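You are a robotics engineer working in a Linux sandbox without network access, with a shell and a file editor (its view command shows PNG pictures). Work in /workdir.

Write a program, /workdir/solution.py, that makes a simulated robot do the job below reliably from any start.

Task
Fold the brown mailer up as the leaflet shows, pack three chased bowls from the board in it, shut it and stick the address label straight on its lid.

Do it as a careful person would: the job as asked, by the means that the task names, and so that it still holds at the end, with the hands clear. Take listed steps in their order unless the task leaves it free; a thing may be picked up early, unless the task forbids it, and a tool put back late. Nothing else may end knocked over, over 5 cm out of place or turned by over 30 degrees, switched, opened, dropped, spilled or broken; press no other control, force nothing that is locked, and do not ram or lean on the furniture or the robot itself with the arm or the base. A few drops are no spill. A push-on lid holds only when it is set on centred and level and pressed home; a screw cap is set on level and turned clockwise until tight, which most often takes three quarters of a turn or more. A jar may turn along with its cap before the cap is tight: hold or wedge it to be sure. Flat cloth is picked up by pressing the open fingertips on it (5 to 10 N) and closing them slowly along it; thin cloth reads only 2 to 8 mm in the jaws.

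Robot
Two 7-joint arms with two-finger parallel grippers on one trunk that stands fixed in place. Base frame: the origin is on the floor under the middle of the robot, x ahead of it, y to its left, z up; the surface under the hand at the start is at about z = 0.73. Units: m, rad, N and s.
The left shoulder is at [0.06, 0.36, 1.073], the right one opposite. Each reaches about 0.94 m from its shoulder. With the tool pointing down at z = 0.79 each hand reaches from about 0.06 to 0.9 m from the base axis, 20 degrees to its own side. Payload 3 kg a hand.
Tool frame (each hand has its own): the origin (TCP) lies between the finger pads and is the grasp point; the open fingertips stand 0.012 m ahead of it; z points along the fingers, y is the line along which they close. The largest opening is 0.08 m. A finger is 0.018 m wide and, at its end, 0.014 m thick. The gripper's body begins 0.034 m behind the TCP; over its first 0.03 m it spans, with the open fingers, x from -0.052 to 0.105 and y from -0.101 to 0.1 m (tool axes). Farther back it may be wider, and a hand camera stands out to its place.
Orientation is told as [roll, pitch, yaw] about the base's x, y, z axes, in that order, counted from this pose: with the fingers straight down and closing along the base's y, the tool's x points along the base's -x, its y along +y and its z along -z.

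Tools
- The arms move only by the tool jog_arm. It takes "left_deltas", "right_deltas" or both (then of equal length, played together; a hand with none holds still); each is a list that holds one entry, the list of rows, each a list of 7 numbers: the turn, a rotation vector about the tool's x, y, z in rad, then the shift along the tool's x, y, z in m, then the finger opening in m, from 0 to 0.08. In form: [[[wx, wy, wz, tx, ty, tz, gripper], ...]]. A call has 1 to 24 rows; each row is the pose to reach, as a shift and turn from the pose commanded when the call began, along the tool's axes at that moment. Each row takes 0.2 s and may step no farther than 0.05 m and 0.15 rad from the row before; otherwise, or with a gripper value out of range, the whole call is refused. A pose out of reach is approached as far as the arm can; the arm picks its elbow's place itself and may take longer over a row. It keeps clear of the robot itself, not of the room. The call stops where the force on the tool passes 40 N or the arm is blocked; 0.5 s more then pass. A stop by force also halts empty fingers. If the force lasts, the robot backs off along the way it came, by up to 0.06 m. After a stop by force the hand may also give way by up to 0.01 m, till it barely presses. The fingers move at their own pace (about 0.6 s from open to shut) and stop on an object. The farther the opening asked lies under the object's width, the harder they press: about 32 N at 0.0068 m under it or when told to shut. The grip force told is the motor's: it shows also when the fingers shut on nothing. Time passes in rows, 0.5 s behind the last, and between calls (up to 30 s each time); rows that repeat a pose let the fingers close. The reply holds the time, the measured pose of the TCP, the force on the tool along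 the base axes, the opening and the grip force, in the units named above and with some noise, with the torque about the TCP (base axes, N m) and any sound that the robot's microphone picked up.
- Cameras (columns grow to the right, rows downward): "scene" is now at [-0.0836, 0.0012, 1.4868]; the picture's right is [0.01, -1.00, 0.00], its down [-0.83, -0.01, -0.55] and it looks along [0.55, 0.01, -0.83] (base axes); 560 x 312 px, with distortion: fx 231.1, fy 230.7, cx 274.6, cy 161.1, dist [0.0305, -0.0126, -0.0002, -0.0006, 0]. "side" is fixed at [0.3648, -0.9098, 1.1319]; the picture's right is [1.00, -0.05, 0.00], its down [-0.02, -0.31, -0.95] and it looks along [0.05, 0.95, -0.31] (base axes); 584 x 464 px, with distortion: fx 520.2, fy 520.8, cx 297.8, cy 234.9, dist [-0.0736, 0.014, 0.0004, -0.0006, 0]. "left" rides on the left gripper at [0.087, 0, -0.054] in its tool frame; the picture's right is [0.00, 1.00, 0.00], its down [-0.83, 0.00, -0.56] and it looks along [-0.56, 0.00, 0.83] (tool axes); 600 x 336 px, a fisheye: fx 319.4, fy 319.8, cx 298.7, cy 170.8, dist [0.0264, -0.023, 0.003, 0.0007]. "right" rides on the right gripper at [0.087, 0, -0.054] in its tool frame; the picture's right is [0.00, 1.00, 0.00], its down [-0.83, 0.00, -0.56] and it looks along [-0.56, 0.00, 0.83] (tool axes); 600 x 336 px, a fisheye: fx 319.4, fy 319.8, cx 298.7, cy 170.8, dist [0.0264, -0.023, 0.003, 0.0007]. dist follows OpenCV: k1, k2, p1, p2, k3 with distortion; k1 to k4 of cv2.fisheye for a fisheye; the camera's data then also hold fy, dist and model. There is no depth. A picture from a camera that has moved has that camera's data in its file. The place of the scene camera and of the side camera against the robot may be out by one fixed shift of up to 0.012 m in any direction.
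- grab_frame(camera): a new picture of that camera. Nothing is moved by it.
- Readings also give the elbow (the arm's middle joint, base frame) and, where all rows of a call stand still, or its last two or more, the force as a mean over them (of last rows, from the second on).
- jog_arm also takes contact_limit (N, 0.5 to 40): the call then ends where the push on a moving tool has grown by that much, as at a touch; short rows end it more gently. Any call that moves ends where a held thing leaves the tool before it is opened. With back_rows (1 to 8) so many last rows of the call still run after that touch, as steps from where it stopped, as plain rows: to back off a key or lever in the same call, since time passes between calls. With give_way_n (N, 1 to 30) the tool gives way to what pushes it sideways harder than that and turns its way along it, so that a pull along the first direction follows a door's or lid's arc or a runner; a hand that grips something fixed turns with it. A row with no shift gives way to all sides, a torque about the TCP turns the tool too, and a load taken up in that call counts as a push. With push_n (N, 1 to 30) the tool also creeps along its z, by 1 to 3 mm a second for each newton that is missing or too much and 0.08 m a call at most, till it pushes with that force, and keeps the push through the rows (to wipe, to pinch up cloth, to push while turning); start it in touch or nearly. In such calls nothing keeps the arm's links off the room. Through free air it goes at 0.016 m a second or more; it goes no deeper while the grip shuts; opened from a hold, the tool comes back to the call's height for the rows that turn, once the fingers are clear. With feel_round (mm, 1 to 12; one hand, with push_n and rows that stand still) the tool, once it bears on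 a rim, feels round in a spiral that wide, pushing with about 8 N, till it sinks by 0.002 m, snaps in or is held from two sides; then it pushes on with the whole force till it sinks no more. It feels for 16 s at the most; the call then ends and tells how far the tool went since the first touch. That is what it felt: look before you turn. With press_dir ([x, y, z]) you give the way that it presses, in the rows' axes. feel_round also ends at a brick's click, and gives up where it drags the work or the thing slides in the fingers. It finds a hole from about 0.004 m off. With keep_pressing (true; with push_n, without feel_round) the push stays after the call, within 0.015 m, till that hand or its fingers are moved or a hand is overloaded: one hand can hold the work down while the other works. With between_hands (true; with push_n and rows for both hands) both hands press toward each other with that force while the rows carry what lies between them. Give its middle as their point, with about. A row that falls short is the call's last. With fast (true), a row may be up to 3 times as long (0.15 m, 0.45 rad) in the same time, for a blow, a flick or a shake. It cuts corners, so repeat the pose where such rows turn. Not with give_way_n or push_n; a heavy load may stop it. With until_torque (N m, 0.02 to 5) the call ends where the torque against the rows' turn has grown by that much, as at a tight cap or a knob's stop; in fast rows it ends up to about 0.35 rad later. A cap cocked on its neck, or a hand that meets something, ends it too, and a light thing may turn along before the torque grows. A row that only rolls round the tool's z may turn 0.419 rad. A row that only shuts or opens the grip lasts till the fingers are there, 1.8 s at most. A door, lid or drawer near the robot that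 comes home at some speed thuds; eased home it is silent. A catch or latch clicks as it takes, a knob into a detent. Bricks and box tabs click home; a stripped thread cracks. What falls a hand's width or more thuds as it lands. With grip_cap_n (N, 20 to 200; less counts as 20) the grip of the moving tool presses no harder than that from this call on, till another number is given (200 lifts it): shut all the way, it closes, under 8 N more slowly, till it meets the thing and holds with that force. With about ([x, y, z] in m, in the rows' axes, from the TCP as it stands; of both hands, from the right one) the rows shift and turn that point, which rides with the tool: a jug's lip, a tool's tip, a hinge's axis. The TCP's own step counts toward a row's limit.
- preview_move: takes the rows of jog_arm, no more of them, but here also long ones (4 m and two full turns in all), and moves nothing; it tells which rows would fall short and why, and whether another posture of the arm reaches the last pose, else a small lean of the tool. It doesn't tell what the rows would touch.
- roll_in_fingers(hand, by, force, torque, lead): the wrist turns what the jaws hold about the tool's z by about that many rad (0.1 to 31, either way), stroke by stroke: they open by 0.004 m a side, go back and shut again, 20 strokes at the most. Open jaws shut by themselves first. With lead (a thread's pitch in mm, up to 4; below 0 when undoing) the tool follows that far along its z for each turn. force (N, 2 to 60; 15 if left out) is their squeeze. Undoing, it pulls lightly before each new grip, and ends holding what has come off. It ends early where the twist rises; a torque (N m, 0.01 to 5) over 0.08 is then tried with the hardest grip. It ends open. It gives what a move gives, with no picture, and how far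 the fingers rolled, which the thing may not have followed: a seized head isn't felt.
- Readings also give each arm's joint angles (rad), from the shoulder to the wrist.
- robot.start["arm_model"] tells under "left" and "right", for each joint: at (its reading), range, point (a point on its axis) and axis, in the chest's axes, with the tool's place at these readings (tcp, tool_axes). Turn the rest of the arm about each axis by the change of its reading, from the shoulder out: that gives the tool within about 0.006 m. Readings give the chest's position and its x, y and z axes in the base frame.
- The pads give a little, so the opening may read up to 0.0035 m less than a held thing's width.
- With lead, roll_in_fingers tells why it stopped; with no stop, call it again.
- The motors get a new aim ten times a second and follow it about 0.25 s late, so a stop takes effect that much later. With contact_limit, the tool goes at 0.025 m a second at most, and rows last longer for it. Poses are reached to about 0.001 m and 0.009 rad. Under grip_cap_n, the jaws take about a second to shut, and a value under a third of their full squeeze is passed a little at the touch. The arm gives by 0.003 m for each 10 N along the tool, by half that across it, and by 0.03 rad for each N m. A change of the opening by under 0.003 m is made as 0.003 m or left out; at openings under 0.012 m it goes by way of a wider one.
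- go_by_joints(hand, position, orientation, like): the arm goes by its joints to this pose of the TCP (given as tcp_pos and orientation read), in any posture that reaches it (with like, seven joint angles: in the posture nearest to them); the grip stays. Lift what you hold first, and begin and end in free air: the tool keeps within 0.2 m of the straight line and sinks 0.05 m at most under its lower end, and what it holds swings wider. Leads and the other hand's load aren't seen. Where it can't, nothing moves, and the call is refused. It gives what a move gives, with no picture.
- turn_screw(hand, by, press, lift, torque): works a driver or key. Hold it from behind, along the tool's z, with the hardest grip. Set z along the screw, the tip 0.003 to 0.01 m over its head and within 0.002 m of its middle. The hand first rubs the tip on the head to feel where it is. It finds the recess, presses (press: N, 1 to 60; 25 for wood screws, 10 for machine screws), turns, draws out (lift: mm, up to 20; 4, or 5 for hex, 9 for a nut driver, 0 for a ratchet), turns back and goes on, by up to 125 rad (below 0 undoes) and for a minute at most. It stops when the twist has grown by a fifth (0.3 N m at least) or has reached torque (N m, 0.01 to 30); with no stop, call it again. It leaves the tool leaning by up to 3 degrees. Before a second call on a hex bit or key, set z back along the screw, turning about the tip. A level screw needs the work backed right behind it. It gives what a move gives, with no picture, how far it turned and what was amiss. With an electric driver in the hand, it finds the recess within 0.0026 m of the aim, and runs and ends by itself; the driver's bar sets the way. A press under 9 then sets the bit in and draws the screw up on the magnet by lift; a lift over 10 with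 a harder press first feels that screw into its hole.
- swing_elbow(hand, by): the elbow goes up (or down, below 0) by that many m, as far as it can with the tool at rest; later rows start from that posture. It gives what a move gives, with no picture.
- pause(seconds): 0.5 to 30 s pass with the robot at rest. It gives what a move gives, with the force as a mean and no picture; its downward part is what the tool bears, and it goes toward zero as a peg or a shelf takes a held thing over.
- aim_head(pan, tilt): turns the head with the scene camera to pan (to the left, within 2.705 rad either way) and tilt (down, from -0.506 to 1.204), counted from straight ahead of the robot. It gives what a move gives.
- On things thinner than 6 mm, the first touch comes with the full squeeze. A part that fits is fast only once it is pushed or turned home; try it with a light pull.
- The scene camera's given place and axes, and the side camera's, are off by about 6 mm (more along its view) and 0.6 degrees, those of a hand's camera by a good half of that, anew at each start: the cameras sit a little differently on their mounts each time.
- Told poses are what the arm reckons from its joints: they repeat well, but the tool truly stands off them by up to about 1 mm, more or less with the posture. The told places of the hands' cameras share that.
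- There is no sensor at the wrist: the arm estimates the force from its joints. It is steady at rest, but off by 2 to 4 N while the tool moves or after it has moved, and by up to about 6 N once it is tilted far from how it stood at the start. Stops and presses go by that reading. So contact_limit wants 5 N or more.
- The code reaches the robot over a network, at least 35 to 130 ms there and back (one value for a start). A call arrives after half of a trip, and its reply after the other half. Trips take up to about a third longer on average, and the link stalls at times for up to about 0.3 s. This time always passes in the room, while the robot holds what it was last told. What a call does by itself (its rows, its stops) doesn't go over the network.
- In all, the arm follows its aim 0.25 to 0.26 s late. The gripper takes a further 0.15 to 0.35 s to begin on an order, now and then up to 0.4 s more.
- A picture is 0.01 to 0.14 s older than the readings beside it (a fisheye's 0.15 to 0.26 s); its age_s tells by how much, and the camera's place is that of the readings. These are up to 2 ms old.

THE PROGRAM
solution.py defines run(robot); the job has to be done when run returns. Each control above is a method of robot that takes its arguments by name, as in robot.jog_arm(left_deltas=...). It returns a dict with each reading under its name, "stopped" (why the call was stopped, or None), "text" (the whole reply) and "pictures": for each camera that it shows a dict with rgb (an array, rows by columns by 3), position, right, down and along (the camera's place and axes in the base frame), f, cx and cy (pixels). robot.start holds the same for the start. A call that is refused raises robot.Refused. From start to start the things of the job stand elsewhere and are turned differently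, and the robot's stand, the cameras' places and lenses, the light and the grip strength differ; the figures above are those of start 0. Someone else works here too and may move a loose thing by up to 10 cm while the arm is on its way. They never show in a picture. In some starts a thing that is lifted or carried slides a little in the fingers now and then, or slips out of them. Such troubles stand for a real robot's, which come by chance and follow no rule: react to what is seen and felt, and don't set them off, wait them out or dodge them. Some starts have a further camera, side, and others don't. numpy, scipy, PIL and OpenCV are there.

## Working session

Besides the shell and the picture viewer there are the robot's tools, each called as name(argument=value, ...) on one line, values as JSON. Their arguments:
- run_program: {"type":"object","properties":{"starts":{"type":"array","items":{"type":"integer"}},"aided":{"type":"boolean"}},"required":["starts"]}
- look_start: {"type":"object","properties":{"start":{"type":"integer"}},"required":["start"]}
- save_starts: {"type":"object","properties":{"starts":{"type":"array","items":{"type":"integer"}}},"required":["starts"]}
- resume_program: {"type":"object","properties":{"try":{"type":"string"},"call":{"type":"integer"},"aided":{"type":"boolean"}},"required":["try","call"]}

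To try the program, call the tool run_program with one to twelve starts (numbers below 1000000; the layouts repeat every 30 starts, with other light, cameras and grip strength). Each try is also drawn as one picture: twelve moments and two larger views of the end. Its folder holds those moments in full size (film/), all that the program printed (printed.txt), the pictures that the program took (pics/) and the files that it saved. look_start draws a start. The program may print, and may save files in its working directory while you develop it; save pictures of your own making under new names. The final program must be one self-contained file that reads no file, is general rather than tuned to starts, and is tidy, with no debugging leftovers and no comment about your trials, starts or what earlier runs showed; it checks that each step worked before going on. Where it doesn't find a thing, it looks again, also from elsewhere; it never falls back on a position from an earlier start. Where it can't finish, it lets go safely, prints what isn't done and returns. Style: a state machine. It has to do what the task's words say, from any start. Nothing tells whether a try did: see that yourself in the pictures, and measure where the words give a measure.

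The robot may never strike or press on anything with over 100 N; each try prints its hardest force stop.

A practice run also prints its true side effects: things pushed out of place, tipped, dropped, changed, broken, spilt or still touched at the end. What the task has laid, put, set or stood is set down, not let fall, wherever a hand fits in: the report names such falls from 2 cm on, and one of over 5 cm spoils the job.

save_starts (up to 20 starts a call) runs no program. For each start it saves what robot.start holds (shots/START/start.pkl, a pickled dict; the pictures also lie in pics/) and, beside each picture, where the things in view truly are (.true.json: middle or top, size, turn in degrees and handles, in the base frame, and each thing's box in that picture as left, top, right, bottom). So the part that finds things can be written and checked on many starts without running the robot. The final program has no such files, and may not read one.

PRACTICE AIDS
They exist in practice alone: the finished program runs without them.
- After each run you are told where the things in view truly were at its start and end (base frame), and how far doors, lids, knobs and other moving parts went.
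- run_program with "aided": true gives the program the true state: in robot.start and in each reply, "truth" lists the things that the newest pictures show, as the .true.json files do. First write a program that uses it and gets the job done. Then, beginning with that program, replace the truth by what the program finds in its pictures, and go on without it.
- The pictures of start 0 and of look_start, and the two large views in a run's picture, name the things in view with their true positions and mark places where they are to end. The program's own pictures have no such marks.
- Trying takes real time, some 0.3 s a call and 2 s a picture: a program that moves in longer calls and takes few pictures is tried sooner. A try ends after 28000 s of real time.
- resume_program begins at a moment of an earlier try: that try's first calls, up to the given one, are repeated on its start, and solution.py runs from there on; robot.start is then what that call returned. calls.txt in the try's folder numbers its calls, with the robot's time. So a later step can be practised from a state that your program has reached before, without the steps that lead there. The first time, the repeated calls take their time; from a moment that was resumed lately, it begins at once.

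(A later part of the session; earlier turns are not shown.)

```bash
cd /workdir; cat src/b_arms.py; cat src/c_moves.py
```

```text
# ---------------------------------------------------------------- the arms

TABLE = Pose((0, 0, 730), turn(EZ, -90))    # the working frame, as the robot's base sees it
TO_TABLE = TABLE.inverse()
UPSIDE_DOWN = np.diag([-1.0, 1.0, -1.0])    # the tool's axes where its orientation reads zero
UPPER_ARM = 2
SHOULDER, WRIST = vec(360, 60, 343), vec(0, 0, -207)
REACH = 770.0                   # how far from its shoulder a hand stands upright on the table
ROOMY = 350.0                   # a wrist this far from its shoulder leaves the elbow room
STRAY = 30.0                    # mm by which a move by the joints may leave the straight line
ROW_SHIFT, ROW_TURN, ROWS = 48.0, 8.4, 24
GENTLE = 3.0                    # mm a row for coming into touch
OVERLOAD, SLIPPED = "passed its limit", "the held thing left"
MID_HEADING = -52.0             # the middle of the wrist's range


class Failed(Exception):
    """A step did not work out."""


def lean_and_heading(side, R):
    """Splits a hand's axes into a lean (rotation vector) and a heading within the wrist's range."""
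    axis = np.cross(EZ, -R[:, 2])
    size = np.linalg.norm(axis)
    lean = axis * np.arctan2(size, -R[2, 2]) / max(size, 1e-9)
    camera = Rotation.from_rotvec(-lean).apply(R[:, 0])
    heading = np.degrees(np.arctan2(camera[1], side * camera[0]))
    return lean, MID_HEADING + wrap(heading - MID_HEADING)


def between(side, a, b, shares):
    """Poses on the way from a to b that keep the wrist within its range."""
    (lean_a, heading_a), (lean_b, heading_b) = lean_and_heading(side, a.R), lean_and_heading(side, b.R)
    return [Pose(a.p + s * (b.p - a.p),
                 Rotation.from_rotvec(lean_a + s * (lean_b - lean_a)).as_matrix()
                 @ attitude(side, heading_a + s * (heading_b - heading_a))) for s in shares]


def clear_of_shoulder(side, point):
    """The point, moved ahead if need be so that the elbow does not fold up to its stop."""
    x, y, z = point
    return vec(x, max(y, SHOULDER[1] + np.sqrt(max(340 ** 2 - (side * x - SHOULDER[0]) ** 2, 240 ** 2))), z)


def upright_or_leaning(side, point):
    """The pose of a hand over the point; near the shoulder its wrist leans ahead, to spare the elbow its stop."""
    short = clear_of_shoulder(side, point)[1] - point[1] - 15
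    return place(point, attitude(side, -90, np.clip(short / 3.8, 0, 25), 90), (0, 0, 0))


def turn_size(a, b):
    return np.degrees(Rotation.from_matrix(a.R.T @ b.R).magnitude())


class Hand:
    """What one hand was last told (aim, opening) and what it last reported."""

    def __init__(self, side, start):
        self.side, self.name = side, HAND[side]
        self.model = {key: np.array(value) for key, value in start["arm_model"][self.name].items()
                      if key in ("at", "range", "point", "axis", "tcp", "tool_axes")}
        self.chest = TO_TABLE @ Pose(1000 * np.array(start["chest position"]))
        self.limits = self.model["range"].T + [[0.12], [-0.12]]
        self.read(start)
        self.aim, self.opening, self.grips = self.pose, min(self.width, 80.0), False

    def read(self, reply):
        R = Rotation.from_euler("xyz", reply[f"{self.name}_orientation"]).as_matrix() @ UPSIDE_DOWN
        self.pose = TO_TABLE @ Pose(1000 * np.array(reply[f"{self.name}_tcp_pos"]), R)
        self.force = TO_TABLE.R @ reply[f"{self.name}_contact_force"]
        self.width = 1000 * reply[f"{self.name}_gripper_width"]
        self.joints = np.array(reply[f"{self.name}_joint angles"])

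    def linkage(self, joints):
        """The joints' places and the tool's pose at these joint angles."""
        pose, points = self.chest, []
        for point, axis, angle in zip(1000 * self.model["point"], self.model["axis"], joints - self.model["at"]):
            points.append(pose(point))
            pose = pose @ hinge(point, axis / np.linalg.norm(axis), np.degrees(angle))
        return np.array(points), pose @ Pose(1000 * self.model["tcp"], self.model["tool_axes"].T)

    def swivel(self, joints):
        """How far the elbow is swung outward about the line from shoulder to wrist."""
        shoulder, elbow, wrist = self.linkage(joints)[0][1::2]
        level = np.cross(wrist - shoulder, EZ)
        up = np.cross(level, wrist - shoulder) / np.linalg.norm(wrist - shoulder)
        return np.degrees(np.arctan2(self.side * level @ (elbow - shoulder), up @ (elbow - shoulder)))

    def solve(self, pose, joints, misposture):
        """Joint angles near `joints` that put the tool at `pose` and keep `misposture` small."""
        def misfit(joints):
            tool = self.linkage(joints)[1]
            twist = Rotation.from_matrix(tool.R @ pose.R.T).as_rotvec()
            return np.hstack([tool.p - pose.p, 300 * twist, misposture(joints)])

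        return optimize.least_squares(misfit, np.clip(joints, *self.limits), bounds=self.limits, ftol=1e-4).x

    def posture(self, pose, elbow=0, wrist=None):
        """Joint angles for a pose, with the elbow swung out by `elbow`. The wrist's joints are near the angles
        given, or else where they come to as the tool leans over from upright."""
        def in_upright_plane(joints):
            return 2 * joints[UPPER_ARM]

        lean, heading = lean_and_heading(self.side, pose.R)
        upright = place(pose(WRIST), attitude(self.side, heading), WRIST)
        bearing = np.arctan2(SHOULDER[0] - self.side * upright.p[0], upright.p[1] - SHOULDER[1])
        if wrist:
            return self.solve(pose, [bearing, 0.3, 0, 2.4, *wrist], in_upright_plane)
        joints = self.solve(upright, [bearing, 0.2, 0, 2.2, 0, 0.9, bearing - np.radians(heading + 90)], in_upright_plane)
        shares = steps(0, 1, 12 / max(abs(elbow), np.degrees(np.linalg.norm(lean)), 1))
        for share, tilted in zip(shares, between(self.side, upright, pose, shares)):
            def swung_out(joints):
                return 0.05 * (self.swivel(joints) - share * elbow)

            joints = self.solve(place(pose(WRIST), tilted.R, WRIST), joints, swung_out if elbow else in_upright_plane)
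        return joints

    def route(self, first, last, splits=3):
        """Postures up to `last` that keep the tool near the straight line from where `first` has it."""
        joints = (first + last) / 2
        middle = between(self.side, self.linkage(first)[1], self.linkage(last)[1], [0.5])[0]
        stray = self.linkage(joints)[1]
        if not splits or np.linalg.norm(stray.p - middle.p) + turn_size(stray, middle) < STRAY:
            return [last]
        joints = self.solve(middle, joints, lambda other: 3 * (other - joints))
        return self.route(first, joints, splits - 1) + self.route(joints, last, splits - 1)

    def row(self, pose, opening):
        step = self.aim.inverse() @ pose
        return [*map(float, Rotation.from_matrix(step.R).as_rotvec()), *map(float, step.p / 1000), opening / 1000]


class Arms:
    """Moves the hands along lists of poses; a number in such a list sets the finger opening."""

    def __init__(self, robot):
        self.robot = robot
        self.hands = {side: Hand(side, robot.start) for side in HAND}
        self.clicks = 0
        self.trail = []     # the aims passed since the last move through free air

    def __getitem__(self, side):
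        return self.hands[side]

    def read(self, reply):
        self.clicks += sum(line.count("click") for line in re.findall("heard:.*", reply["text"]))
        for hand in self.hands.values():
            hand.read(reply)
        return reply

    def rows(self, paths, pace):
        """Cuts the paths into rows; the hands pass their n-th poses together."""
        legs = {}
        for side, path in paths.items():
            pose, opening, legs[side] = self[side].aim, self[side].opening, []
            for item in path:
                if isinstance(item, Pose):
                    legs[side].append((pose, item, opening))
                    pose = item
                else:
                    opening = float(item)
            if not path or not isinstance(path[-1], Pose):
                legs[side].append((pose, pose, opening))
        rows = {side: [] for side in paths}
        for n in range(max(map(len, legs.values()))):
            now = {side: leg[n] if n < len(leg) else (leg[-1][1], *leg[-1][1:]) for side, leg in legs.items()}
            count = 1
            for side, (a, b, _) in now.items():
                way = between(side, a, b, np.linspace(0, 1, 9))
                turned = 8 * max(map(turn_size, way, way[1:]))
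                count = max(count, np.linalg.norm(b.p - a.p) / pace, turned / ROW_TURN)
            for side, (a, b, opening) in now.items():
                rows[side] += [(pose, opening) for pose in between(side, a, b, steps(0, 1, 1 / count))]
        return rows

    def jog(self, rows):
        """One call of the robot; tells how many rows it played, and why if not all."""
        deltas = {f"{HAND[side]}_deltas": [[self[side].row(*row) for row in rows[side]]] for side in rows}
        reply = self.read(self.robot.jog_arm(**deltas))
        short = re.search("out of reach.*", reply["text"])
        trouble = reply["stopped"] or (short and short[0])
        row = trouble and re.search(r"row (\d+)", trouble)
        played = ROWS if not trouble else int(row[1]) - 1 if row else 0
        self.trail.append({side: [self[side].aim] + [pose for pose, _ in rows[side][:played]] for side in rows})
        for side in rows:
            self[side].aim, self[side].opening = rows[side][-1]
            self[side].grips &= not self[side].opening
        for side in HAND if reply["stopped"] else rows if trouble else ():
            self[side].aim = self[side].pose
        return played, trouble

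    def work(self, paths, pace=10.0, bears=(OVERLOAD, SLIPPED)):
        """Plays the paths at `pace` mm a row at most. The hands may be in touch with something.
        A few stops of the kinds that it `bears`, a jolt or card that yields to open fingers, are taken up again."""
        rows, setbacks = self.rows(paths, pace), 0
        resting = {side: [self[side].aim] for side in HAND if side not in paths}
        while any(rows.values()):
            played, trouble = self.jog({side: rows[side][:ROWS] for side in rows})
            rows = {side: rows[side][max(played - bool(trouble), 0):] for side in rows}
            for hand in self.hands.values():
                if hand.grips and (hand.width < 1 or f"({hand.name} hand): {SLIPPED}" in str(trouble)):
                    hand.grips, self.trail = False, []
                    raise Failed("what was held has slipped out of the fingers")
            if trouble:
                setbacks += 1
                if setbacks > 3 or not any(kind in trouble for kind in bears):
                    raise Failed(trouble)
                if resting:
                    self.jog(self.first_rows(resting))
                again = self.first_rows({side: [rows[side][0][1], rows[side][0][0]] for side in rows}, whole=True)
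                rows = {side: again[side] + rows[side][1:] for side in rows}

    def first_rows(self, paths, whole=False):
        return {side: rows if whole else rows[:ROWS] for side, rows in self.rows(paths, GENTLE).items()}

    def go(self, paths, pace=ROW_SHIFT):
        """A move that ends in free air, where the readings tell what the aims truly are."""
        self.trail = []
        self.work(paths, pace, bears=(SLIPPED,))
        self.trail = []
        for side in paths:
            self[side].aim = self[side].pose

    def retrace(self):
        """Takes the hands back the way they came, so that bent card unbends."""
        trail, self.trail = self.trail, []
        for paths in trail[::-1]:
            self.work({side: path[::-1] for side, path in paths.items()}, 20)

    def ease(self, *sides):
        """Takes the pressure off hands that press on something, without letting them slide."""
        self.work({side: [self[side].pose, self[side].pose.shifted(0, 0, 4)] for side in sides}, GENTLE)

    def travel(self, side, pose, elbow=0, wrist=None):
        """A move through free air that leaves the arm in a known posture."""
        posture, self.trail = self[side].posture(pose, elbow, wrist), []
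        if np.abs(posture - self[side].joints).max() < 0.03 or not self.swing(side, posture):
            self.go({side: [pose]}, 30)
            if np.abs(posture - self[side].joints).max() > 0.3:
                self.swing(side, posture)

    def swing(self, side, posture):
        """Takes the arm to a posture by its joints; tells whether the robot found a way there."""
        hand = self[side]
        for joints in hand.route(hand.joints, posture):
            goal = TABLE @ hand.linkage(joints)[1]
            orientation = Rotation.from_matrix(goal.R @ UPSIDE_DOWN).as_euler("xyz")
            try:
                reply = self.read(self.robot.go_by_joints(hand=hand.name, position=(goal.p / 1000).tolist(),
                                                          orientation=orientation.tolist(), like=joints.tolist()))
            except self.robot.Refused:
                return False
            hand.aim = hand.pose
            if reply["stopped"]:
                raise Failed(reply["stopped"])
        return True

    def grip(self, side, opening):
        self.work({side: [opening]})

    def seize(self, side, thing, thinnest, thickest):
        """Shuts the fingers on a thing; from then on every move watches that they keep it."""
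        self.grip(side, 0)
        self.trail = []
        if not thinnest < self[side].width < thickest:
            raise Failed(f"the {thing} is not in the fingers")
        self[side].grips = True

    def wait(self, seconds):
        self.read(self.robot.pause(seconds=seconds))


# ---------------------------------------------------------------- where a hand stands, in the mailer's frame

SIDE_CHAIN = ("outer", "top", "inner")
BOXED = {"front": 90, "back": 90,
         **{part(side, name): 90 for side in HAND for name in ("front ear", "back ear", *SIDE_CHAIN)}}
RIM = WALL_HEIGHT + CARD        # height of the finished walls and of the shut lid
FRONT_CORNER, BACK_CORNER = (-9, 0, TIP), (9, 0, TIP)   # edges of the shut fingertips

FRONT_HOLDS = {LEFT: (72, 28, 0), RIGHT: (82, 22, 21)}  # x, lean and elbow of a hand that holds the front wall
LIFTER_X, LIFTER_LEAN = 42.0, 14.0      # where the right hand takes the front wall, and how far it leans outward

LABEL_PLACE = (24, 0)
LABEL_FREE = 70.0               # so much of the held label stands out of the fingers
LABEL_LEAN = 48.0               # the held label stands this far off upright
LABEL_TOUCH = LABEL_FREE * cos(LABEL_LEAN)

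# Attitudes along a stroke: (crease angle, heading, lean, toward).
BACK_EAR_STROKE = [(-24, 8, 18, -5), (0, 0, 18, 0), (15, -20, 18, -15), (30, -40, 18, -20), (45, -50, 18, -20),
                   (80, -60, 18, -20), (100, -80, 22, -30), (115, -90, 24, -40), (135, -90, 24, -50),
                   (145, -90, 23, -65)]
FRONT_EAR_STROKE = [(-40, -150, 15, -90), (50, -150, 15, -90), (80, -135, 15, -90), (110, -120, 15, -90),
                    (130, -105, 12, -30), (150, -105, 15, 30)]


def springs_back_to(deepest):
    """The angle at which a crease comes to rest after it was folded to `deepest`."""
    return 0.616 * (deepest - 5)


def stroke_attitude(side, stroke, angle):
    at, heading, lean, toward = np.array(stroke, float).T
    heading, x, y = (np.interp(angle, at, values) for values in (heading, lean * cos(toward), lean * sin(toward)))
    return attitude(side, heading, np.hypot(x, y), np.degrees(np.arctan2(y, x)))


def against(point, normal, R):
    """The tool pose whose shut fingertips touch the plane through `point` from the side `normal`."""
    inward = R.T @ -normal
    reach = max((np.where(inward > 0, high, low) - (0, 0, TIP)) @ inward for low, high in hand_boxes(0)[:2])
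    return place(point + normal * reach, R)


def in_notch(side, box, out, z):
    """Shut fingertips `z` above the table and `out` mm out of the flat blank's notch between back ear and wing."""
    point = box((side * (130.5 + 0.87 * out), 123.5 + out / 2, z))
    R = attitude(RIGHT, max(yaw_of(box), -8) - 165)
    x, y, _ = SHOULDER * (side, 1, 1) - point
    lean = max(np.hypot(x, y) - REACH, 0) / 3.6
    return place(point + 14 * sin(lean) * EZ, turn(vec(-y, x, 0) / np.hypot(x, y), lean) @ R)


def wall_point(wall, x, height, angle, off=0.0):
    """A point `off` mm off the outer face of the front or back wall, `height` from its crease."""
    way = -1 if wall == "front" else 1
    return fold({wall: angle})[wall]((x, way * (HALF_DEPTH + height), -off))


def front_lift(angle, opening=80.0, gap=-3.0):
    """The right hand astride the front wall, which it lifts by its free edge with the near pad.
    The base comes up a little with it."""
    R = turn(EX, np.interp(angle, (0, 20, 40, 70, 90), (13, 22, 22, 10, 0))) @ attitude(RIGHT, 0, LIFTER_LEAN)
    edge = wall_point("front", LIFTER_X, FRONT_HEIGHT + gap * np.interp(angle, (35, 62), (1, 0)), angle)
    edge[2] += np.interp(angle, (0, 20, 70, 90), (0, 9, 9, 6))
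    return place(edge, R, (0, opening / 2, TIP - np.interp(angle, (55, 90), (11, 27.5))))


def front_press(angle):
    """The left fingertips flat on the free edge of the front wall."""
    edge = wall_point("front", -86, FRONT_HEIGHT, angle)
    return place(edge, attitude(LEFT, 0))


def front_pinch(side, x, angle, lean, height=41):
    upright = Pose((side * x, -HALF_DEPTH, MID + height), attitude(side, 0, lean, 0))
    return hinge(vec(0, -HALF_DEPTH, MID), -EX, angle - 90) @ upright


def back_lift(angle):
    """The right finger reaching in from the side under the tuck flap, while back wall and lid lie low."""
    point = wall_point("back", 68, 192, angle, np.interp(angle, (20, 90), (36.5, 14.5)))
    return place(point, attitude(RIGHT, -202, 45, 0))


def back_push(angle, height=198):
    R = attitude(RIGHT, -90, np.interp(angle, (55, 90, 130, 150), (-10, 0, 25, 18)), 90)
    return place(wall_point("back", np.interp(angle, (55, 125), (55, 20)), height, angle), R, BACK_CORNER)


def back_ear_push(side, angles, angle):
    """Opening and pose of a hand that straddles the back ear and pushes it with one pad."""
    name = part(side, "back ear")
    ear, R = fold({**angles, name: angle})[name], stroke_attitude(side, BACK_EAR_STROKE, angle)
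    opening, normal = np.interp(angle, (100, 136), (80, 52)), -ear.R[:, 2]
    inward = R.T @ -normal
    point = ear((side * np.interp(angle, (40, 136), (145, 150)), 81, 0))
    point = point + normal * (9 * abs(inward[0]) - 20 * min(inward[2], 0))
    return opening, place(point, R, (0, -np.sign(inward[1]) * opening / 2, TIP))


def front_ear_push(side, angles, angle):
    name = part(side, "front ear")
    ear = fold({**angles, name: angle})[name]
    return 0.0, against(ear((side * 143, -79, 0)), -ear.R[:, 2], stroke_attitude(side, FRONT_EAR_STROKE, angle))


def side_point(side, chain, distance):
    """A point on the outer face of the inner wall, `distance` from the base along the card, and its normal."""
    wall = fold({part(side, name): angle for name, angle in zip(SIDE_CHAIN, chain)})[part(side, "inner")]
    return wall((side * (HALF_WIDTH + distance), -5, 0)), -wall.R[:, 2]


def tipping(angle):
    """Tips the mailer backward about the crease of its back wall."""
    return hinge(vec(0, HALF_DEPTH, MID), -EX, angle)


def side_lift(side, angle, tipped=0.0):
    """The finger under the unfolded side: first its flank at the free edge, then its tip on the face."""
    R = attitude(side, -180, np.interp(angle, (20, 40, 60), (22, 30, 36)), np.interp(angle, (30, 60), (0, -35)))
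    if angle <= 50:
        edge = side_point(side, (angle, 0, 0), 112.8)[0] + (0, -20, 80 * sin(tipped))
        return place(edge, R, (9, 0, TIP - 19))
    point, normal = side_point(side, (angle, 0, 0), 96)
    return against(point + (0, -15, 0), normal, R)


def straddle(side, x, z, opening):
    """A hand astride the side wall, with the pad of its inner finger `x` from the middle."""
    return place((side * (x + opening / 2), -5, z), attitude(side, -90))


def lid_pinch(side, angle):
    """A hand that holds the back wall and the unfolded lid by the far end of the tuck flap."""
    return hinge(vec(0, HALF_DEPTH, MID), EX, angle - 90) @ Pose((side * 35, HALF_DEPTH, MID + 203), attitude(side, 0, 15))


def tuck_pinch(angle):
    flat = hinge(vec(0, TUCK_Y, MID), -EX, 90) @ Pose((-40, TUCK_Y, MID + 30), attitude(LEFT, 0))
    return fold({**BOXED, "tuck": angle})["tuck"] @ flat


def tuck_push(angle, opening=30):
    point = fold({**BOXED, "tuck": angle})["tuck"]((-40, TUCK_Y + np.interp(angle, (85, 95, 125), (40, 26, 33)), 0))
    return place(point + (0, np.interp(angle, (85, 95), (14, 0)) + opening / 2, 0), attitude(LEFT, 0))


def wing_push(side, angle):
    name = part(side, "wing")
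    wing = fold({**BOXED, name: angle})[name]
    R = attitude(side, -180, 62, np.interp(angle, (0, 90, 150), (10, 0, -22)))
    return against(wing((side * (WING_X + 33), LID_Y + 42, 0)), -wing.R[:, 2], R)


def lid_draw(angle):
    """The right fingertips flat on the lid's front crease; they bear on it to draw it off upright."""
    crease = fold({**BOXED, "lid": angle})["lid"]((0, TUCK_Y, MID))
    return place(crease + (0, 6, MID + 0.5 - np.interp(angle, (15, 30), (3, 0))), attitude(RIGHT, 0))


def lid_straddle(lid, tuck, level=0.0):
    """Opening and pose of a hand with one fingertip on the lid and one on the tuck flap, which it
    bends to `tuck`. As `level` goes to 1 the hand rights itself about the fingertip on the lid."""
    panels = fold({**BOXED, "lid": lid, "tuck": tuck})
    on_lid = panels["lid"]((0, TUCK_Y - 35, 0))
    _, y, z = on_lid - panels["tuck"]((0, TUCK_Y + 30, 0))
    opening, lean = np.hypot(y, z) + 5 * level, np.degrees(np.arctan2(z, y)) * (1 - level)
    return opening, place(on_lid + (4, 0, 0), attitude(RIGHT, 0, lean, -90) @ turn(EY, -14), (8, -opening / 2, TIP))


def backstop():
    """The open left hand behind the back wall, clear of a right hand that works on the lid."""
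    return place((0, HALF_DEPTH - 1, 46), turn(EY, -12) @ attitude(LEFT, 90, 23, 90), (-9, 47, TIP))


def label_pinch(way, y, z):
    """The right hand coming from the side `way`, with its pads in a plane that rises toward the robot
    and their leading corner at this depth and height."""
    return place((8 * way, y, z), attitude(RIGHT, -90 - 90 * way, LABEL_LEAN, -90) @ turn(EY, 58), FRONT_CORNER)


def held_label(way):
    """Where the pinched label should be in the tool's frame."""
    return label_pinch(way, 0, 0).inverse() @ Pose(R=turn(EX, LABEL_LEAN - 93)) @ Pose((0, LABEL_FREE - 40, 0))


def label_holder():
    """The left fingertips on the far end of the label, leaning back from the right hand."""
    return against(vec(LABEL_PLACE[0], LABEL_PLACE[1] + 27, RIM), EZ, attitude(LEFT, 90, 35, 80))


def label_lowered(way, height):
    """The pinch when the label's far edge lies in its place on the lid and the pads are `height` above it."""
    span = np.sqrt(LABEL_FREE ** 2 - min(height, LABEL_TOUCH) ** 2) - 1.5 * (height < LABEL_TOUCH)
    return label_pinch(way, 40 - span, RIM + height).shifted(*LABEL_PLACE, 0)
```

```bash
cd /workdir; cat src/d_scene.py; cat src/d_view.py
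```

```text
# ---------------------------------------------------------------- seeing

MOUNT_PLAY = vec(2, 2, 5, 0.35, 0.35, 0.35)     # how far a hand's camera may sit off its told place and axes
CLEARLY_SEEN = 0.5                              # share of an outline along which edges must run
BOWL_RIM = strokes_of(circle(BOWL_RADIUS - 1), 4)
BOWL_SEATS = [vec(0, y, BOWL_HEIGHT) for y in (-95, 0, 95)]
LADEN_BOARD = np.vstack([strokes_of(rectangle(BOARD), 4)] + [BOWL_RIM + seat for seat in BOWL_SEATS])
TRAVEL = {"front": (0, 125), "back": (0, 110), "lid": (0, 92), "tuck": (0, 125),
          "ear": (-60, 115), "outer": (0, 90), "top": (0, 90), "wing": (0, 110)}
LABEL_RIM = strokes_of(rectangle(LABEL), 3)


def clearness(sights, pose):
    """The share of the outlines in view along which the pictures show an edge."""
    edge, length = np.sum([[values.sum() for values in view.trace(pose(strokes), FINE)] for view, strokes in sights], 0)
    return edge / (length + 30)


def locate(sights, near, reach, turns, spacing, blur=COARSE):
    """The best pose within reach for outlines that are each paired with a view, or None if none fits."""
    poses = [settle(sights, pose) for pose in [near] + search(sights, near, reach, turns, spacing, blur=blur)]
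    best = max(poses, key=lambda pose: support(sights, pose, FINE))
    return best if clearness(sights, best) > CLEARLY_SEEN else None


def is_apart(bowl, others):
    return all(np.linalg.norm(bowl - other) > 1.3 * BOWL_RADIUS for other in others)


def in_all(views, strokes):
    return [(view, strokes) for view in views]


class Scene(Layout):
    """Keeps the layout up to date from pictures."""

    def __init__(self, arms):
        super().__init__()
        self.arms, self.outline = arms, Outline()
        self.mounts = {camera: Pose() for camera in ("scene", *HAND.values())}

    def view(self, camera):
        picture = self.arms.robot.grab_frame(camera=camera)["pictures"][camera]
        return View(camera, picture, self.mounts[camera], self.arms.hands.values())

    def views(self, *sides):
        self.arms.wait(0.5)
        return [self.view(HAND[side]) for side in sides]

    def sights(self, views, angles):
        return [(view, self.outline.seen_from(self.box.inverse()(view.pose.p), angles)) for view in views]

    # ---- the first look round

    def find_blank(self, tilt):
        """Finds the flat blank roughly with the head's camera, and returns the view."""
        self.arms.read(self.arms.robot.aim_head(pan=0, tilt=tilt))
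        self.arms.wait(0.5)
        view = self.view("scene")
        box = locate(self.sights([view], {}), flat(0, 520), (220, 230), np.arange(-180, 180, 6), 12, MEDIUM)
        if not box:
            raise Failed("the blank is not to be seen")
        self.box = box
        return view

    def take_stock(self, overview, views):
        """Finds all things from an overview and from views of the hands' cameras, which it calibrates."""
        rough = self.box
        self.box = locate(self.sights(views, {}), rough, (120, 120), np.arange(-12, 13, 3), 10) or rough
        self.calibrate(views)
        if any(clearness([sight], self.box) < CLEARLY_SEEN for sight in self.sights(views, {})):
            raise Failed("the views of the blank do not agree")
        overview.pose = self.box @ rough.inverse() @ overview.pose
        self.edge = self.find_edge(views)
        views = [overview, *views]
        self.board = locate(in_all(views, LADEN_BOARD), flat(-360, self.edge + 200, 0, BOARD_HEIGHT),
                            (170, 170), np.arange(-90, 90, 5), 8)
        label = locate(in_all([view.of_white() for view in views], LABEL_RIM),
                       flat(320, self.edge + 150, 0, LABEL_HEIGHT), (176, 176), np.arange(-90, 90, 10), 8)
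        if not (self.board and label):
            raise Failed("the board or the label is not to be seen")
        self.loose = list(self.board(BOWL_SEATS))
        self.set_label(label)

    def set_label(self, label):
        self.label, self.feeder = label, label @ Pose((0, FEEDER_BEHIND_LABEL, 0))

    def calibrate(self, views):
        """Fits the blank's pose together with how the hands' cameras truly sit on their mounts."""
        sights, start = self.sights(views, {}), self.box

        def assume(values):
            self.box = nudged(start, *values[:3] * (10, 10, 3))
            for camera, offset in zip(HAND.values(), values[3:].reshape(2, 6) * MOUNT_PLAY):
                self.mounts[camera] = Pose(offset[:3], Rotation.from_rotvec(offset[3:], degrees=True).as_matrix())
            for view in views:
                view.pose = view.told @ self.mounts[view.camera]

        def pixels(values):
            assume(values)
            return np.concatenate([view.project(self.box(strokes)).ravel() for view, strokes in sights])

        def fit(values, blur):
            assume(values)
            return support(sights, self.box, blur) - 5 / blur * values @ values

        values = np.zeros(15)
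        slopes = np.array([pixels(step) - pixels(values) for step in np.eye(15)])
        even = np.linalg.inv(np.linalg.cholesky(slopes @ slopes.T / slopes.shape[1] + 0.002 * np.eye(15)))
        for blur in (COARSE, MEDIUM, FINE):
            values += climb(lambda change: fit(values + change @ even, blur), 15) @ even
        assume(values)

    def find_edge(self, views):
        """The depth of the table's front edge: where the floor's colour steps up to that of wood, as red as the card."""
        x, y, _ = self.box.p
        depths = np.arange(y - 380, y - 20)
        grid = np.stack(np.meshgrid(np.arange(x - 300, x + 301, 10), depths, 0), -1)[:, :, 0]
        bare = self.outline.panel_at(self.box.inverse()(grid)) < 0
        rise = shown = 0
        for view in views:
            redness = cv2.blur(view.redness(grid), (1, 7)) - np.median(view.redness(self.box(circle(45))))
            before, beyond = redness[:-8], redness[8:]
            weight = cv2.erode(view.shows(grid) * bare * (depths < view.pose.p[1])[:, None], np.ones((15, 1)))[4:-4]
            rise += (weight * np.clip((beyond - before) / 0.2, -1, 1) * (beyond > -0.05)).sum(1)
            shown += weight.sum(1)
        rise = rise / (shown + 20)
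        if rise.max() < 0.25:
            raise Failed("the table's edge is not to be seen")
        return depths[rise.argmax() + 4]

    # ---- keeping track

    def follow(self, views, creases):
        """Updates the mailer's pose and the angles of these creases; those in a tuple share one angle."""
        box = locate(self.sights(views, self.angles), self.box, (120, 120), np.arange(-24, 25, 6), 12)
        if not box:
            raise Failed("the mailer is not to be seen")
        creases = [names if isinstance(names, tuple) else (names,) for names in creases]
        guesses = [(box, (12, 12))] + [(box, (120, 9)), (self.box, (12, 12))] * bool(creases)
        self.box = box
        _, self.box, angles = max((self.refit(views, creases, *guess) for guess in guesses), key=lambda fit: fit[0])
        self.angles.update(angles)

    def refit(self, views, creases, box, reaches):
        """Fits the creases one by one and then the pose, once for each reach. Returns merit, pose and angles."""
        def merit(angles, blur):
            surprise = sum(np.log1p(abs(angles[names[0]] - self.angles[names[0]]) / 3) for names in creases)
            return support(self.sights(views, angles), box, blur) - 10 * surprise

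        def variants(names, reach, step):
            values = np.clip(angles[names[0]] + np.arange(-reach, reach + 1, step), *TRAVEL[names[0].split()[-1]])
            return [{**angles, **dict.fromkeys(names, value)} for value in np.unique(values)]

        angles = self.angles
        for reach in reaches:
            for names in creases:
                angles = max(variants(names, reach, 3), key=lambda angles: merit(angles, MEDIUM))
                angles = max(variants(names, 3, 1), key=lambda angles: merit(angles, FINE))
            box = settle(self.sights(views, angles), box)
        return merit(angles, FINE), box, angles

    def bowls_in(self, view, middle, reach):
        """The middles of golden rims with silver inside them, within reach of `middle` and at its height."""
        def redness(pose, radius):
            return np.median(view.redness(pose(circle(radius))))

        sights, rims = [(view, BOWL_RIM)], []
        poses = [settle(sights, pose) for pose in search(sights, Pose(middle), reach, [0], 4, 10, MEDIUM)]
        for pose in sorted(poses, key=lambda pose: -clearness(sights, pose)):
            golden = max(redness(pose, 25), redness(pose, 26)) > redness(pose, 14) + 0.15
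            if golden and clearness(sights, pose) > CLEARLY_SEEN and is_apart(pose.p, rims):
                rims.append(pose.p)
        return rims

    def find_loose_bowls(self, view):
        """Updates the bowls outside the mailer, as far as the view covers them."""
        def covered(bowl):
            return distance_to(flat(x, y), reach, bowl) < 0 and view.shows(bowl + circle(BOWL_RADIUS)).mean() > 0.8

        x, y, _ = view.pose((0, 0, view.pose.p[2])) + (0, 40, 0)
        reach, seen = (200, 180), []
        for z in (BOARD_HEIGHT, 0):
            seen += [rim for rim in self.bowls_in(view, (x, y, z + BOWL_HEIGHT), reach)
                     if (distance_to(self.board, BOARD, rim) < 0) == (z > 0)
                     and rim[1] > self.edge and not self.is_inside(rim) and is_apart(rim, seen)]
        self.loose = seen + [bowl for bowl in self.loose if is_apart(bowl, seen) and not covered(bowl)]

    def find_packed_bowls(self, view):
        rims = self.bowls_in(view, self.box((0, 0, CARD + BOWL_HEIGHT)), (76, 44))
        self.packed = [self.box.inverse()(rim) for rim in rims if self.is_inside(rim)]

    def find_label(self, views, near, reach):
        """The label's pose within reach of `near` and in its plane, or None."""
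        views = [view.of_white().about(near) for view in views]
        label = locate(in_all(views, LABEL_RIM), Pose(), reach, np.arange(-40, 41, 8), 6)
        return label and near @ label


# ---------------------------------------------------------------- pictures

COARSE, MEDIUM, FINE = 3.5, 1.5, 0.5    # blurs of the edge map, in pixels
FAINT_EDGE = 0.025                      # change of log brightness per pixel
MISSING_EDGE = 0.3                      # what a pixel of outline costs where the picture shows no edge


class View:
    """One picture with the place of its camera, and a map of the edges that it shows."""

    def __init__(self, camera, picture, mount, hands):
        self.camera, self.picture = camera, picture
        axes = np.column_stack([picture[axis] for axis in ("right", "down", "along")])
        self.told = TO_TABLE @ Pose(1000 * np.array(picture["position"]), axes)
        self.pose = self.told @ mount
        self.colours = cv2.GaussianBlur(np.log(np.float32(picture["rgb"]) + 12), (0, 0), 0.7)
        self.open = self.unblocked(hands)
        self.edges = self.edge_maps(self.colours)

    def edge_maps(self, image):
        dx, dy = (cv2.Sobel(image, -1, *order, scale=1 / 8) for order in ((1, 0), (0, 1)))
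        xx, xy, yy = (dx * dx).sum(2), (dx * dy).sum(2), (dy * dy).sum(2)
        energy = cv2.GaussianBlur(xx + yy, (0, 0), 2) + FAINT_EDGE ** 2
        edges = np.dstack([(yy - xx) / energy, -2 * xy / energy, np.ones_like(xx)]) * self.open[..., None]
        return {blur: cv2.GaussianBlur(edges, (0, 0), blur) for blur in (COARSE, MEDIUM, FINE)}

    def of_white(self):
        """The same view with nothing but the edges of white paper, whose print is wiped out."""
        blue = cv2.morphologyEx(self.colours[..., 2], cv2.MORPH_CLOSE, np.ones((5, 5)))
        paper = np.clip(blue - np.median(self.colours[..., 2][self.open > 0]), 0.5, 1.0)
        view = copy.copy(self)
        view.edges = self.edge_maps(np.dstack([paper] * 3))
        return view

    def about(self, frame):
        """The same view, for things that are placed in this frame."""
        view = copy.copy(self)
        view.pose = frame.inverse() @ self.pose
        return view

    def unblocked(self, hands):
        """The part of the picture that the grippers leave open."""
        mask = np.ones(self.colours.shape[:2], np.uint8)
        corners = np.array(list(np.ndindex(3, 3, 3))) / 2
        for hand in hands:
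            for low, high in hand_boxes(hand.width)[:6 if hand.name == self.camera else None]:
                points = hand.pose(low - 2 + corners * (high - low + 4))
                points = points[self.pose.inverse()(points)[:, 2] > 5]
                if len(points):
                    cv2.fillConvexPoly(mask, cv2.convexHull(np.int32(self.project(points))), 0)
        return np.float32(cv2.erode(mask, np.ones((7, 7))))

    def project(self, points):
        local, lens = self.pose.inverse()(points), self.picture["dist"]
        x, y, z = local[..., 0], local[..., 1], local[..., 2]
        if self.picture["model"] == "fisheye":
            radius = np.hypot(x, y) + 1e-9
            angle = np.minimum(np.arctan2(radius, z), 1.4)
            scale = angle * np.polyval([*lens[::-1], 1], angle ** 2) / radius
            x, y = x * scale, y * scale
        else:
            x, y = (np.clip(value / np.maximum(z, 1), -2, 2) for value in (x, y))
            r2 = np.minimum(x * x + y * y, 3)
            scale = np.polyval([lens[4], lens[1], lens[0], 1], r2)
            x, y = (x * scale + 2 * lens[2] * x * y + lens[3] * (r2 + 2 * x * x),
                    y * scale + 2 * lens[3] * x * y + lens[2] * (r2 + 2 * y * y))
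        return np.stack([self.picture["f"] * x + self.picture["cx"], self.picture["fy"] * y + self.picture["cy"]], -1)

    def sample(self, image, pixels):
        rows = np.float32(pixels).reshape(-1, pixels.shape[-2], 2)
        values = [cv2.remap(image, rows[n:n + 30000], None, cv2.INTER_LINEAR) for n in range(0, len(rows), 30000)]
        return np.concatenate(values).reshape(*pixels.shape[:-1], -1)

    def shows(self, points):
        return self.sample(self.open, self.project(points))[..., 0]

    def redness(self, points):
        return self.sample(self.colours, self.project(points)) @ (1, 0, -1)

    def trace(self, strokes, blur):
        """For short strokes (pairs of points): how strongly an edge runs along each, and how much of it is in view."""
        first, last = self.project(strokes[..., 0, :]), self.project(strokes[..., 1, :])
        x, y = np.moveaxis(last - first, -1, 0)
        length = np.hypot(x, y) + 1e-9
        straight, diagonal, shown = np.moveaxis(self.sample(self.edges[blur], (first + last) / 2), -1, 0)
        return (straight * (x * x - y * y) + diagonal * 2 * x * y) / length, shown * length

    def support(self, strokes, blur):
        """How well the picture bears an outline out, in pixels of edge."""
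        if not strokes.size:
            return np.zeros(strokes.shape[:-3])
        edge, length = self.trace(strokes, blur)
        return (edge - MISSING_EDGE * length).sum(-1)


def strokes_of(outline, spacing):
    points, directions = along(outline, spacing)
    return points[:, None] + directions[:, None] * [[-spacing / 2], [spacing / 2]]


def circle(radius):
    return np.array([(radius * cos(angle), radius * sin(angle), 0) for angle in range(0, 360, 10)])


def climb(score, count):
    """The nearest peak of a smooth function of `count` values, starting from zero."""
    def descent(values):
        slope = [(score(values - step) - score(values + step)) / 0.5 for step in 0.25 * np.eye(count)]
        return -score(values), np.array(slope)

    return optimize.minimize(descent, np.zeros(count), jac=True, method="L-BFGS-B", bounds=[(-12, 12)] * count,
                             options={"maxiter": 10 + 2 * count, "maxls": 6, "ftol": 1e-5}).x


def nudged(pose, x, y, yaw):
    return flat(pose.p[0] + x, pose.p[1] + y, yaw_of(pose) + yaw, pose.p[2])


def support(sights, pose, blur):
    """Sums up how well outlines, each paired with a view, fit at this pose."""
    return sum(view.support(pose(strokes), blur) for view, strokes in sights)


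def settle(sights, pose):
    """The pose near the given one at which the outlines fit best."""
    for blur in (COARSE, MEDIUM, FINE):
        pose = nudged(pose, *climb(lambda values: support(sights, nudged(pose, *values), blur), 3))
    return pose


def search(sights, pose, reach, turns, spacing, count=4, blur=COARSE):
    """The `count` best poses, far enough apart, within `reach` (x, y) of the given one and turned by one of `turns`."""
    axes = [np.arange(-size, size + 1, spacing) for size in reach]
    shifts = np.stack(np.meshgrid(*axes, 0, indexing="ij"), -1).reshape(-1, 3)
    sparse = [(view, strokes[::len(strokes) // 100 + 1]) for view, strokes in sights]
    scores = np.array([sum(view.support(nudged(pose, 0, 0, yaw)(strokes) + shifts[:, None, None], blur)
                           for view, strokes in sparse) for yaw in turns])
    found = []
    for _ in range(count):
        row, column = np.unravel_index(scores.argmax(), scores.shape)
        found.append(nudged(pose, *shifts[column, :2], turns[row]))
        scores[:, np.linalg.norm(shifts - shifts[column], axis=1) < 2.5 * spacing] = -np.inf
    return found


class Outline:
    """The edges and creases of the mailer, cut into short strokes."""

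    SPACING, CORNER = 6.0, vec(-230, -130)

    def __init__(self):
        self.chart = np.full((430, 460), -1, np.int32)
        for number, panel in enumerate(PANELS.values()):
            cv2.fillPoly(self.chart, [np.int32(16 * (panel[3][:, :2] - self.CORNER))], number, shift=4)
        pieces = []
        for number, (_, crease, axis, outline) in enumerate(PANELS.values()):
            for point, direction in zip(*along(outline, self.SPACING)):
                outward = np.cross(direction, EZ)
                outward *= 1 if self.panel_at(point - 3 * outward) == number else -1
                beyond = self.panel_at(point + 2 * outward)
                child = beyond if beyond >= 0 and list(PANELS.values())[beyond][0] == list(PANELS)[number] else -1
                if not number or np.linalg.norm(np.cross(point - crease, axis)) > 0.1:
                    pieces.append((number, child, point, direction, outward))
        self.panel, self.child, self.points, self.directions, self.outward = map(np.array, zip(*pieces))

    def panel_at(self, points):
        column, row = np.moveaxis(np.int32(np.clip(points[..., :2] - self.CORNER + 0.5, 0, (459, 429))), -1, 0)
        return self.chart[row, column]

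    def seen_from(self, eye, angles):
        """The strokes that show from `eye`, all in the mailer's frame."""
        poses = fold(angles).values()
        turns, shifts = np.array([pose.R for pose in poses]), np.array([pose.p for pose in poses])
        points, directions, outward = (np.einsum("nij,nj->ni", turns[self.panel], values)
                                       for values in (self.points, self.directions, self.outward))
        points += shifts[self.panel]
        normal, next_normal = turns[self.panel, :, 2], turns[self.child, :, 2]
        facing, next_facing, edge_on = (((eye - points) * way).sum(1)[:, None] > 0 for way in (normal, next_normal, outward))
        bend = (normal * next_normal).sum(1)
        corner = (normal + next_normal) / np.maximum(1 + bend, 0.8)[:, None] * np.where(facing & next_facing, 1, -0.6)
        points += MID * np.where(self.child[:, None] < 0, normal * np.where(facing, 1, -1) * ~edge_on, corner)
        local, eyes = (points - shifts[:, None]) @ turns, (eye - shifts[:, None]) @ turns
        share = (local[..., 2] - MID) / (local[..., 2] - eyes[..., 2] + 1e-9)
        crossed = self.panel_at(local + share[..., None] * (eyes - local)) == np.arange(len(turns))[:, None]
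        hidden = (crossed & (share * np.linalg.norm(eye - points, axis=1) > 2.5) & (share < 1)).any(0)
        shown = ~hidden & ((self.child < 0) | (bend < 0.9))
        return self.apart(eye, points[shown], directions[shown])

    def apart(self, eye, points, directions):
        """Strokes through the points, shortened where they overlap as seen from `eye`, so that no edge counts twice."""
        distance = np.linalg.norm(points - eye, axis=1, keepdims=True)
        rays = (points - eye) / distance
        sideways = np.cross(rays, directions) + 1e-9
        size = np.linalg.norm(sideways, axis=1, keepdims=True)
        across, ahead = sideways / size @ rays.T, np.cross(sideways / size, rays) @ rays.T
        overlap = np.maximum(1 - np.abs(ahead) / (self.SPACING * size / distance).T, 0) * np.exp(-(across / 0.007) ** 2)
        half = directions * self.SPACING / 2 / np.maximum(overlap.sum(1, keepdims=True), 1)
        return np.stack([points - half, points + half], 1)
```

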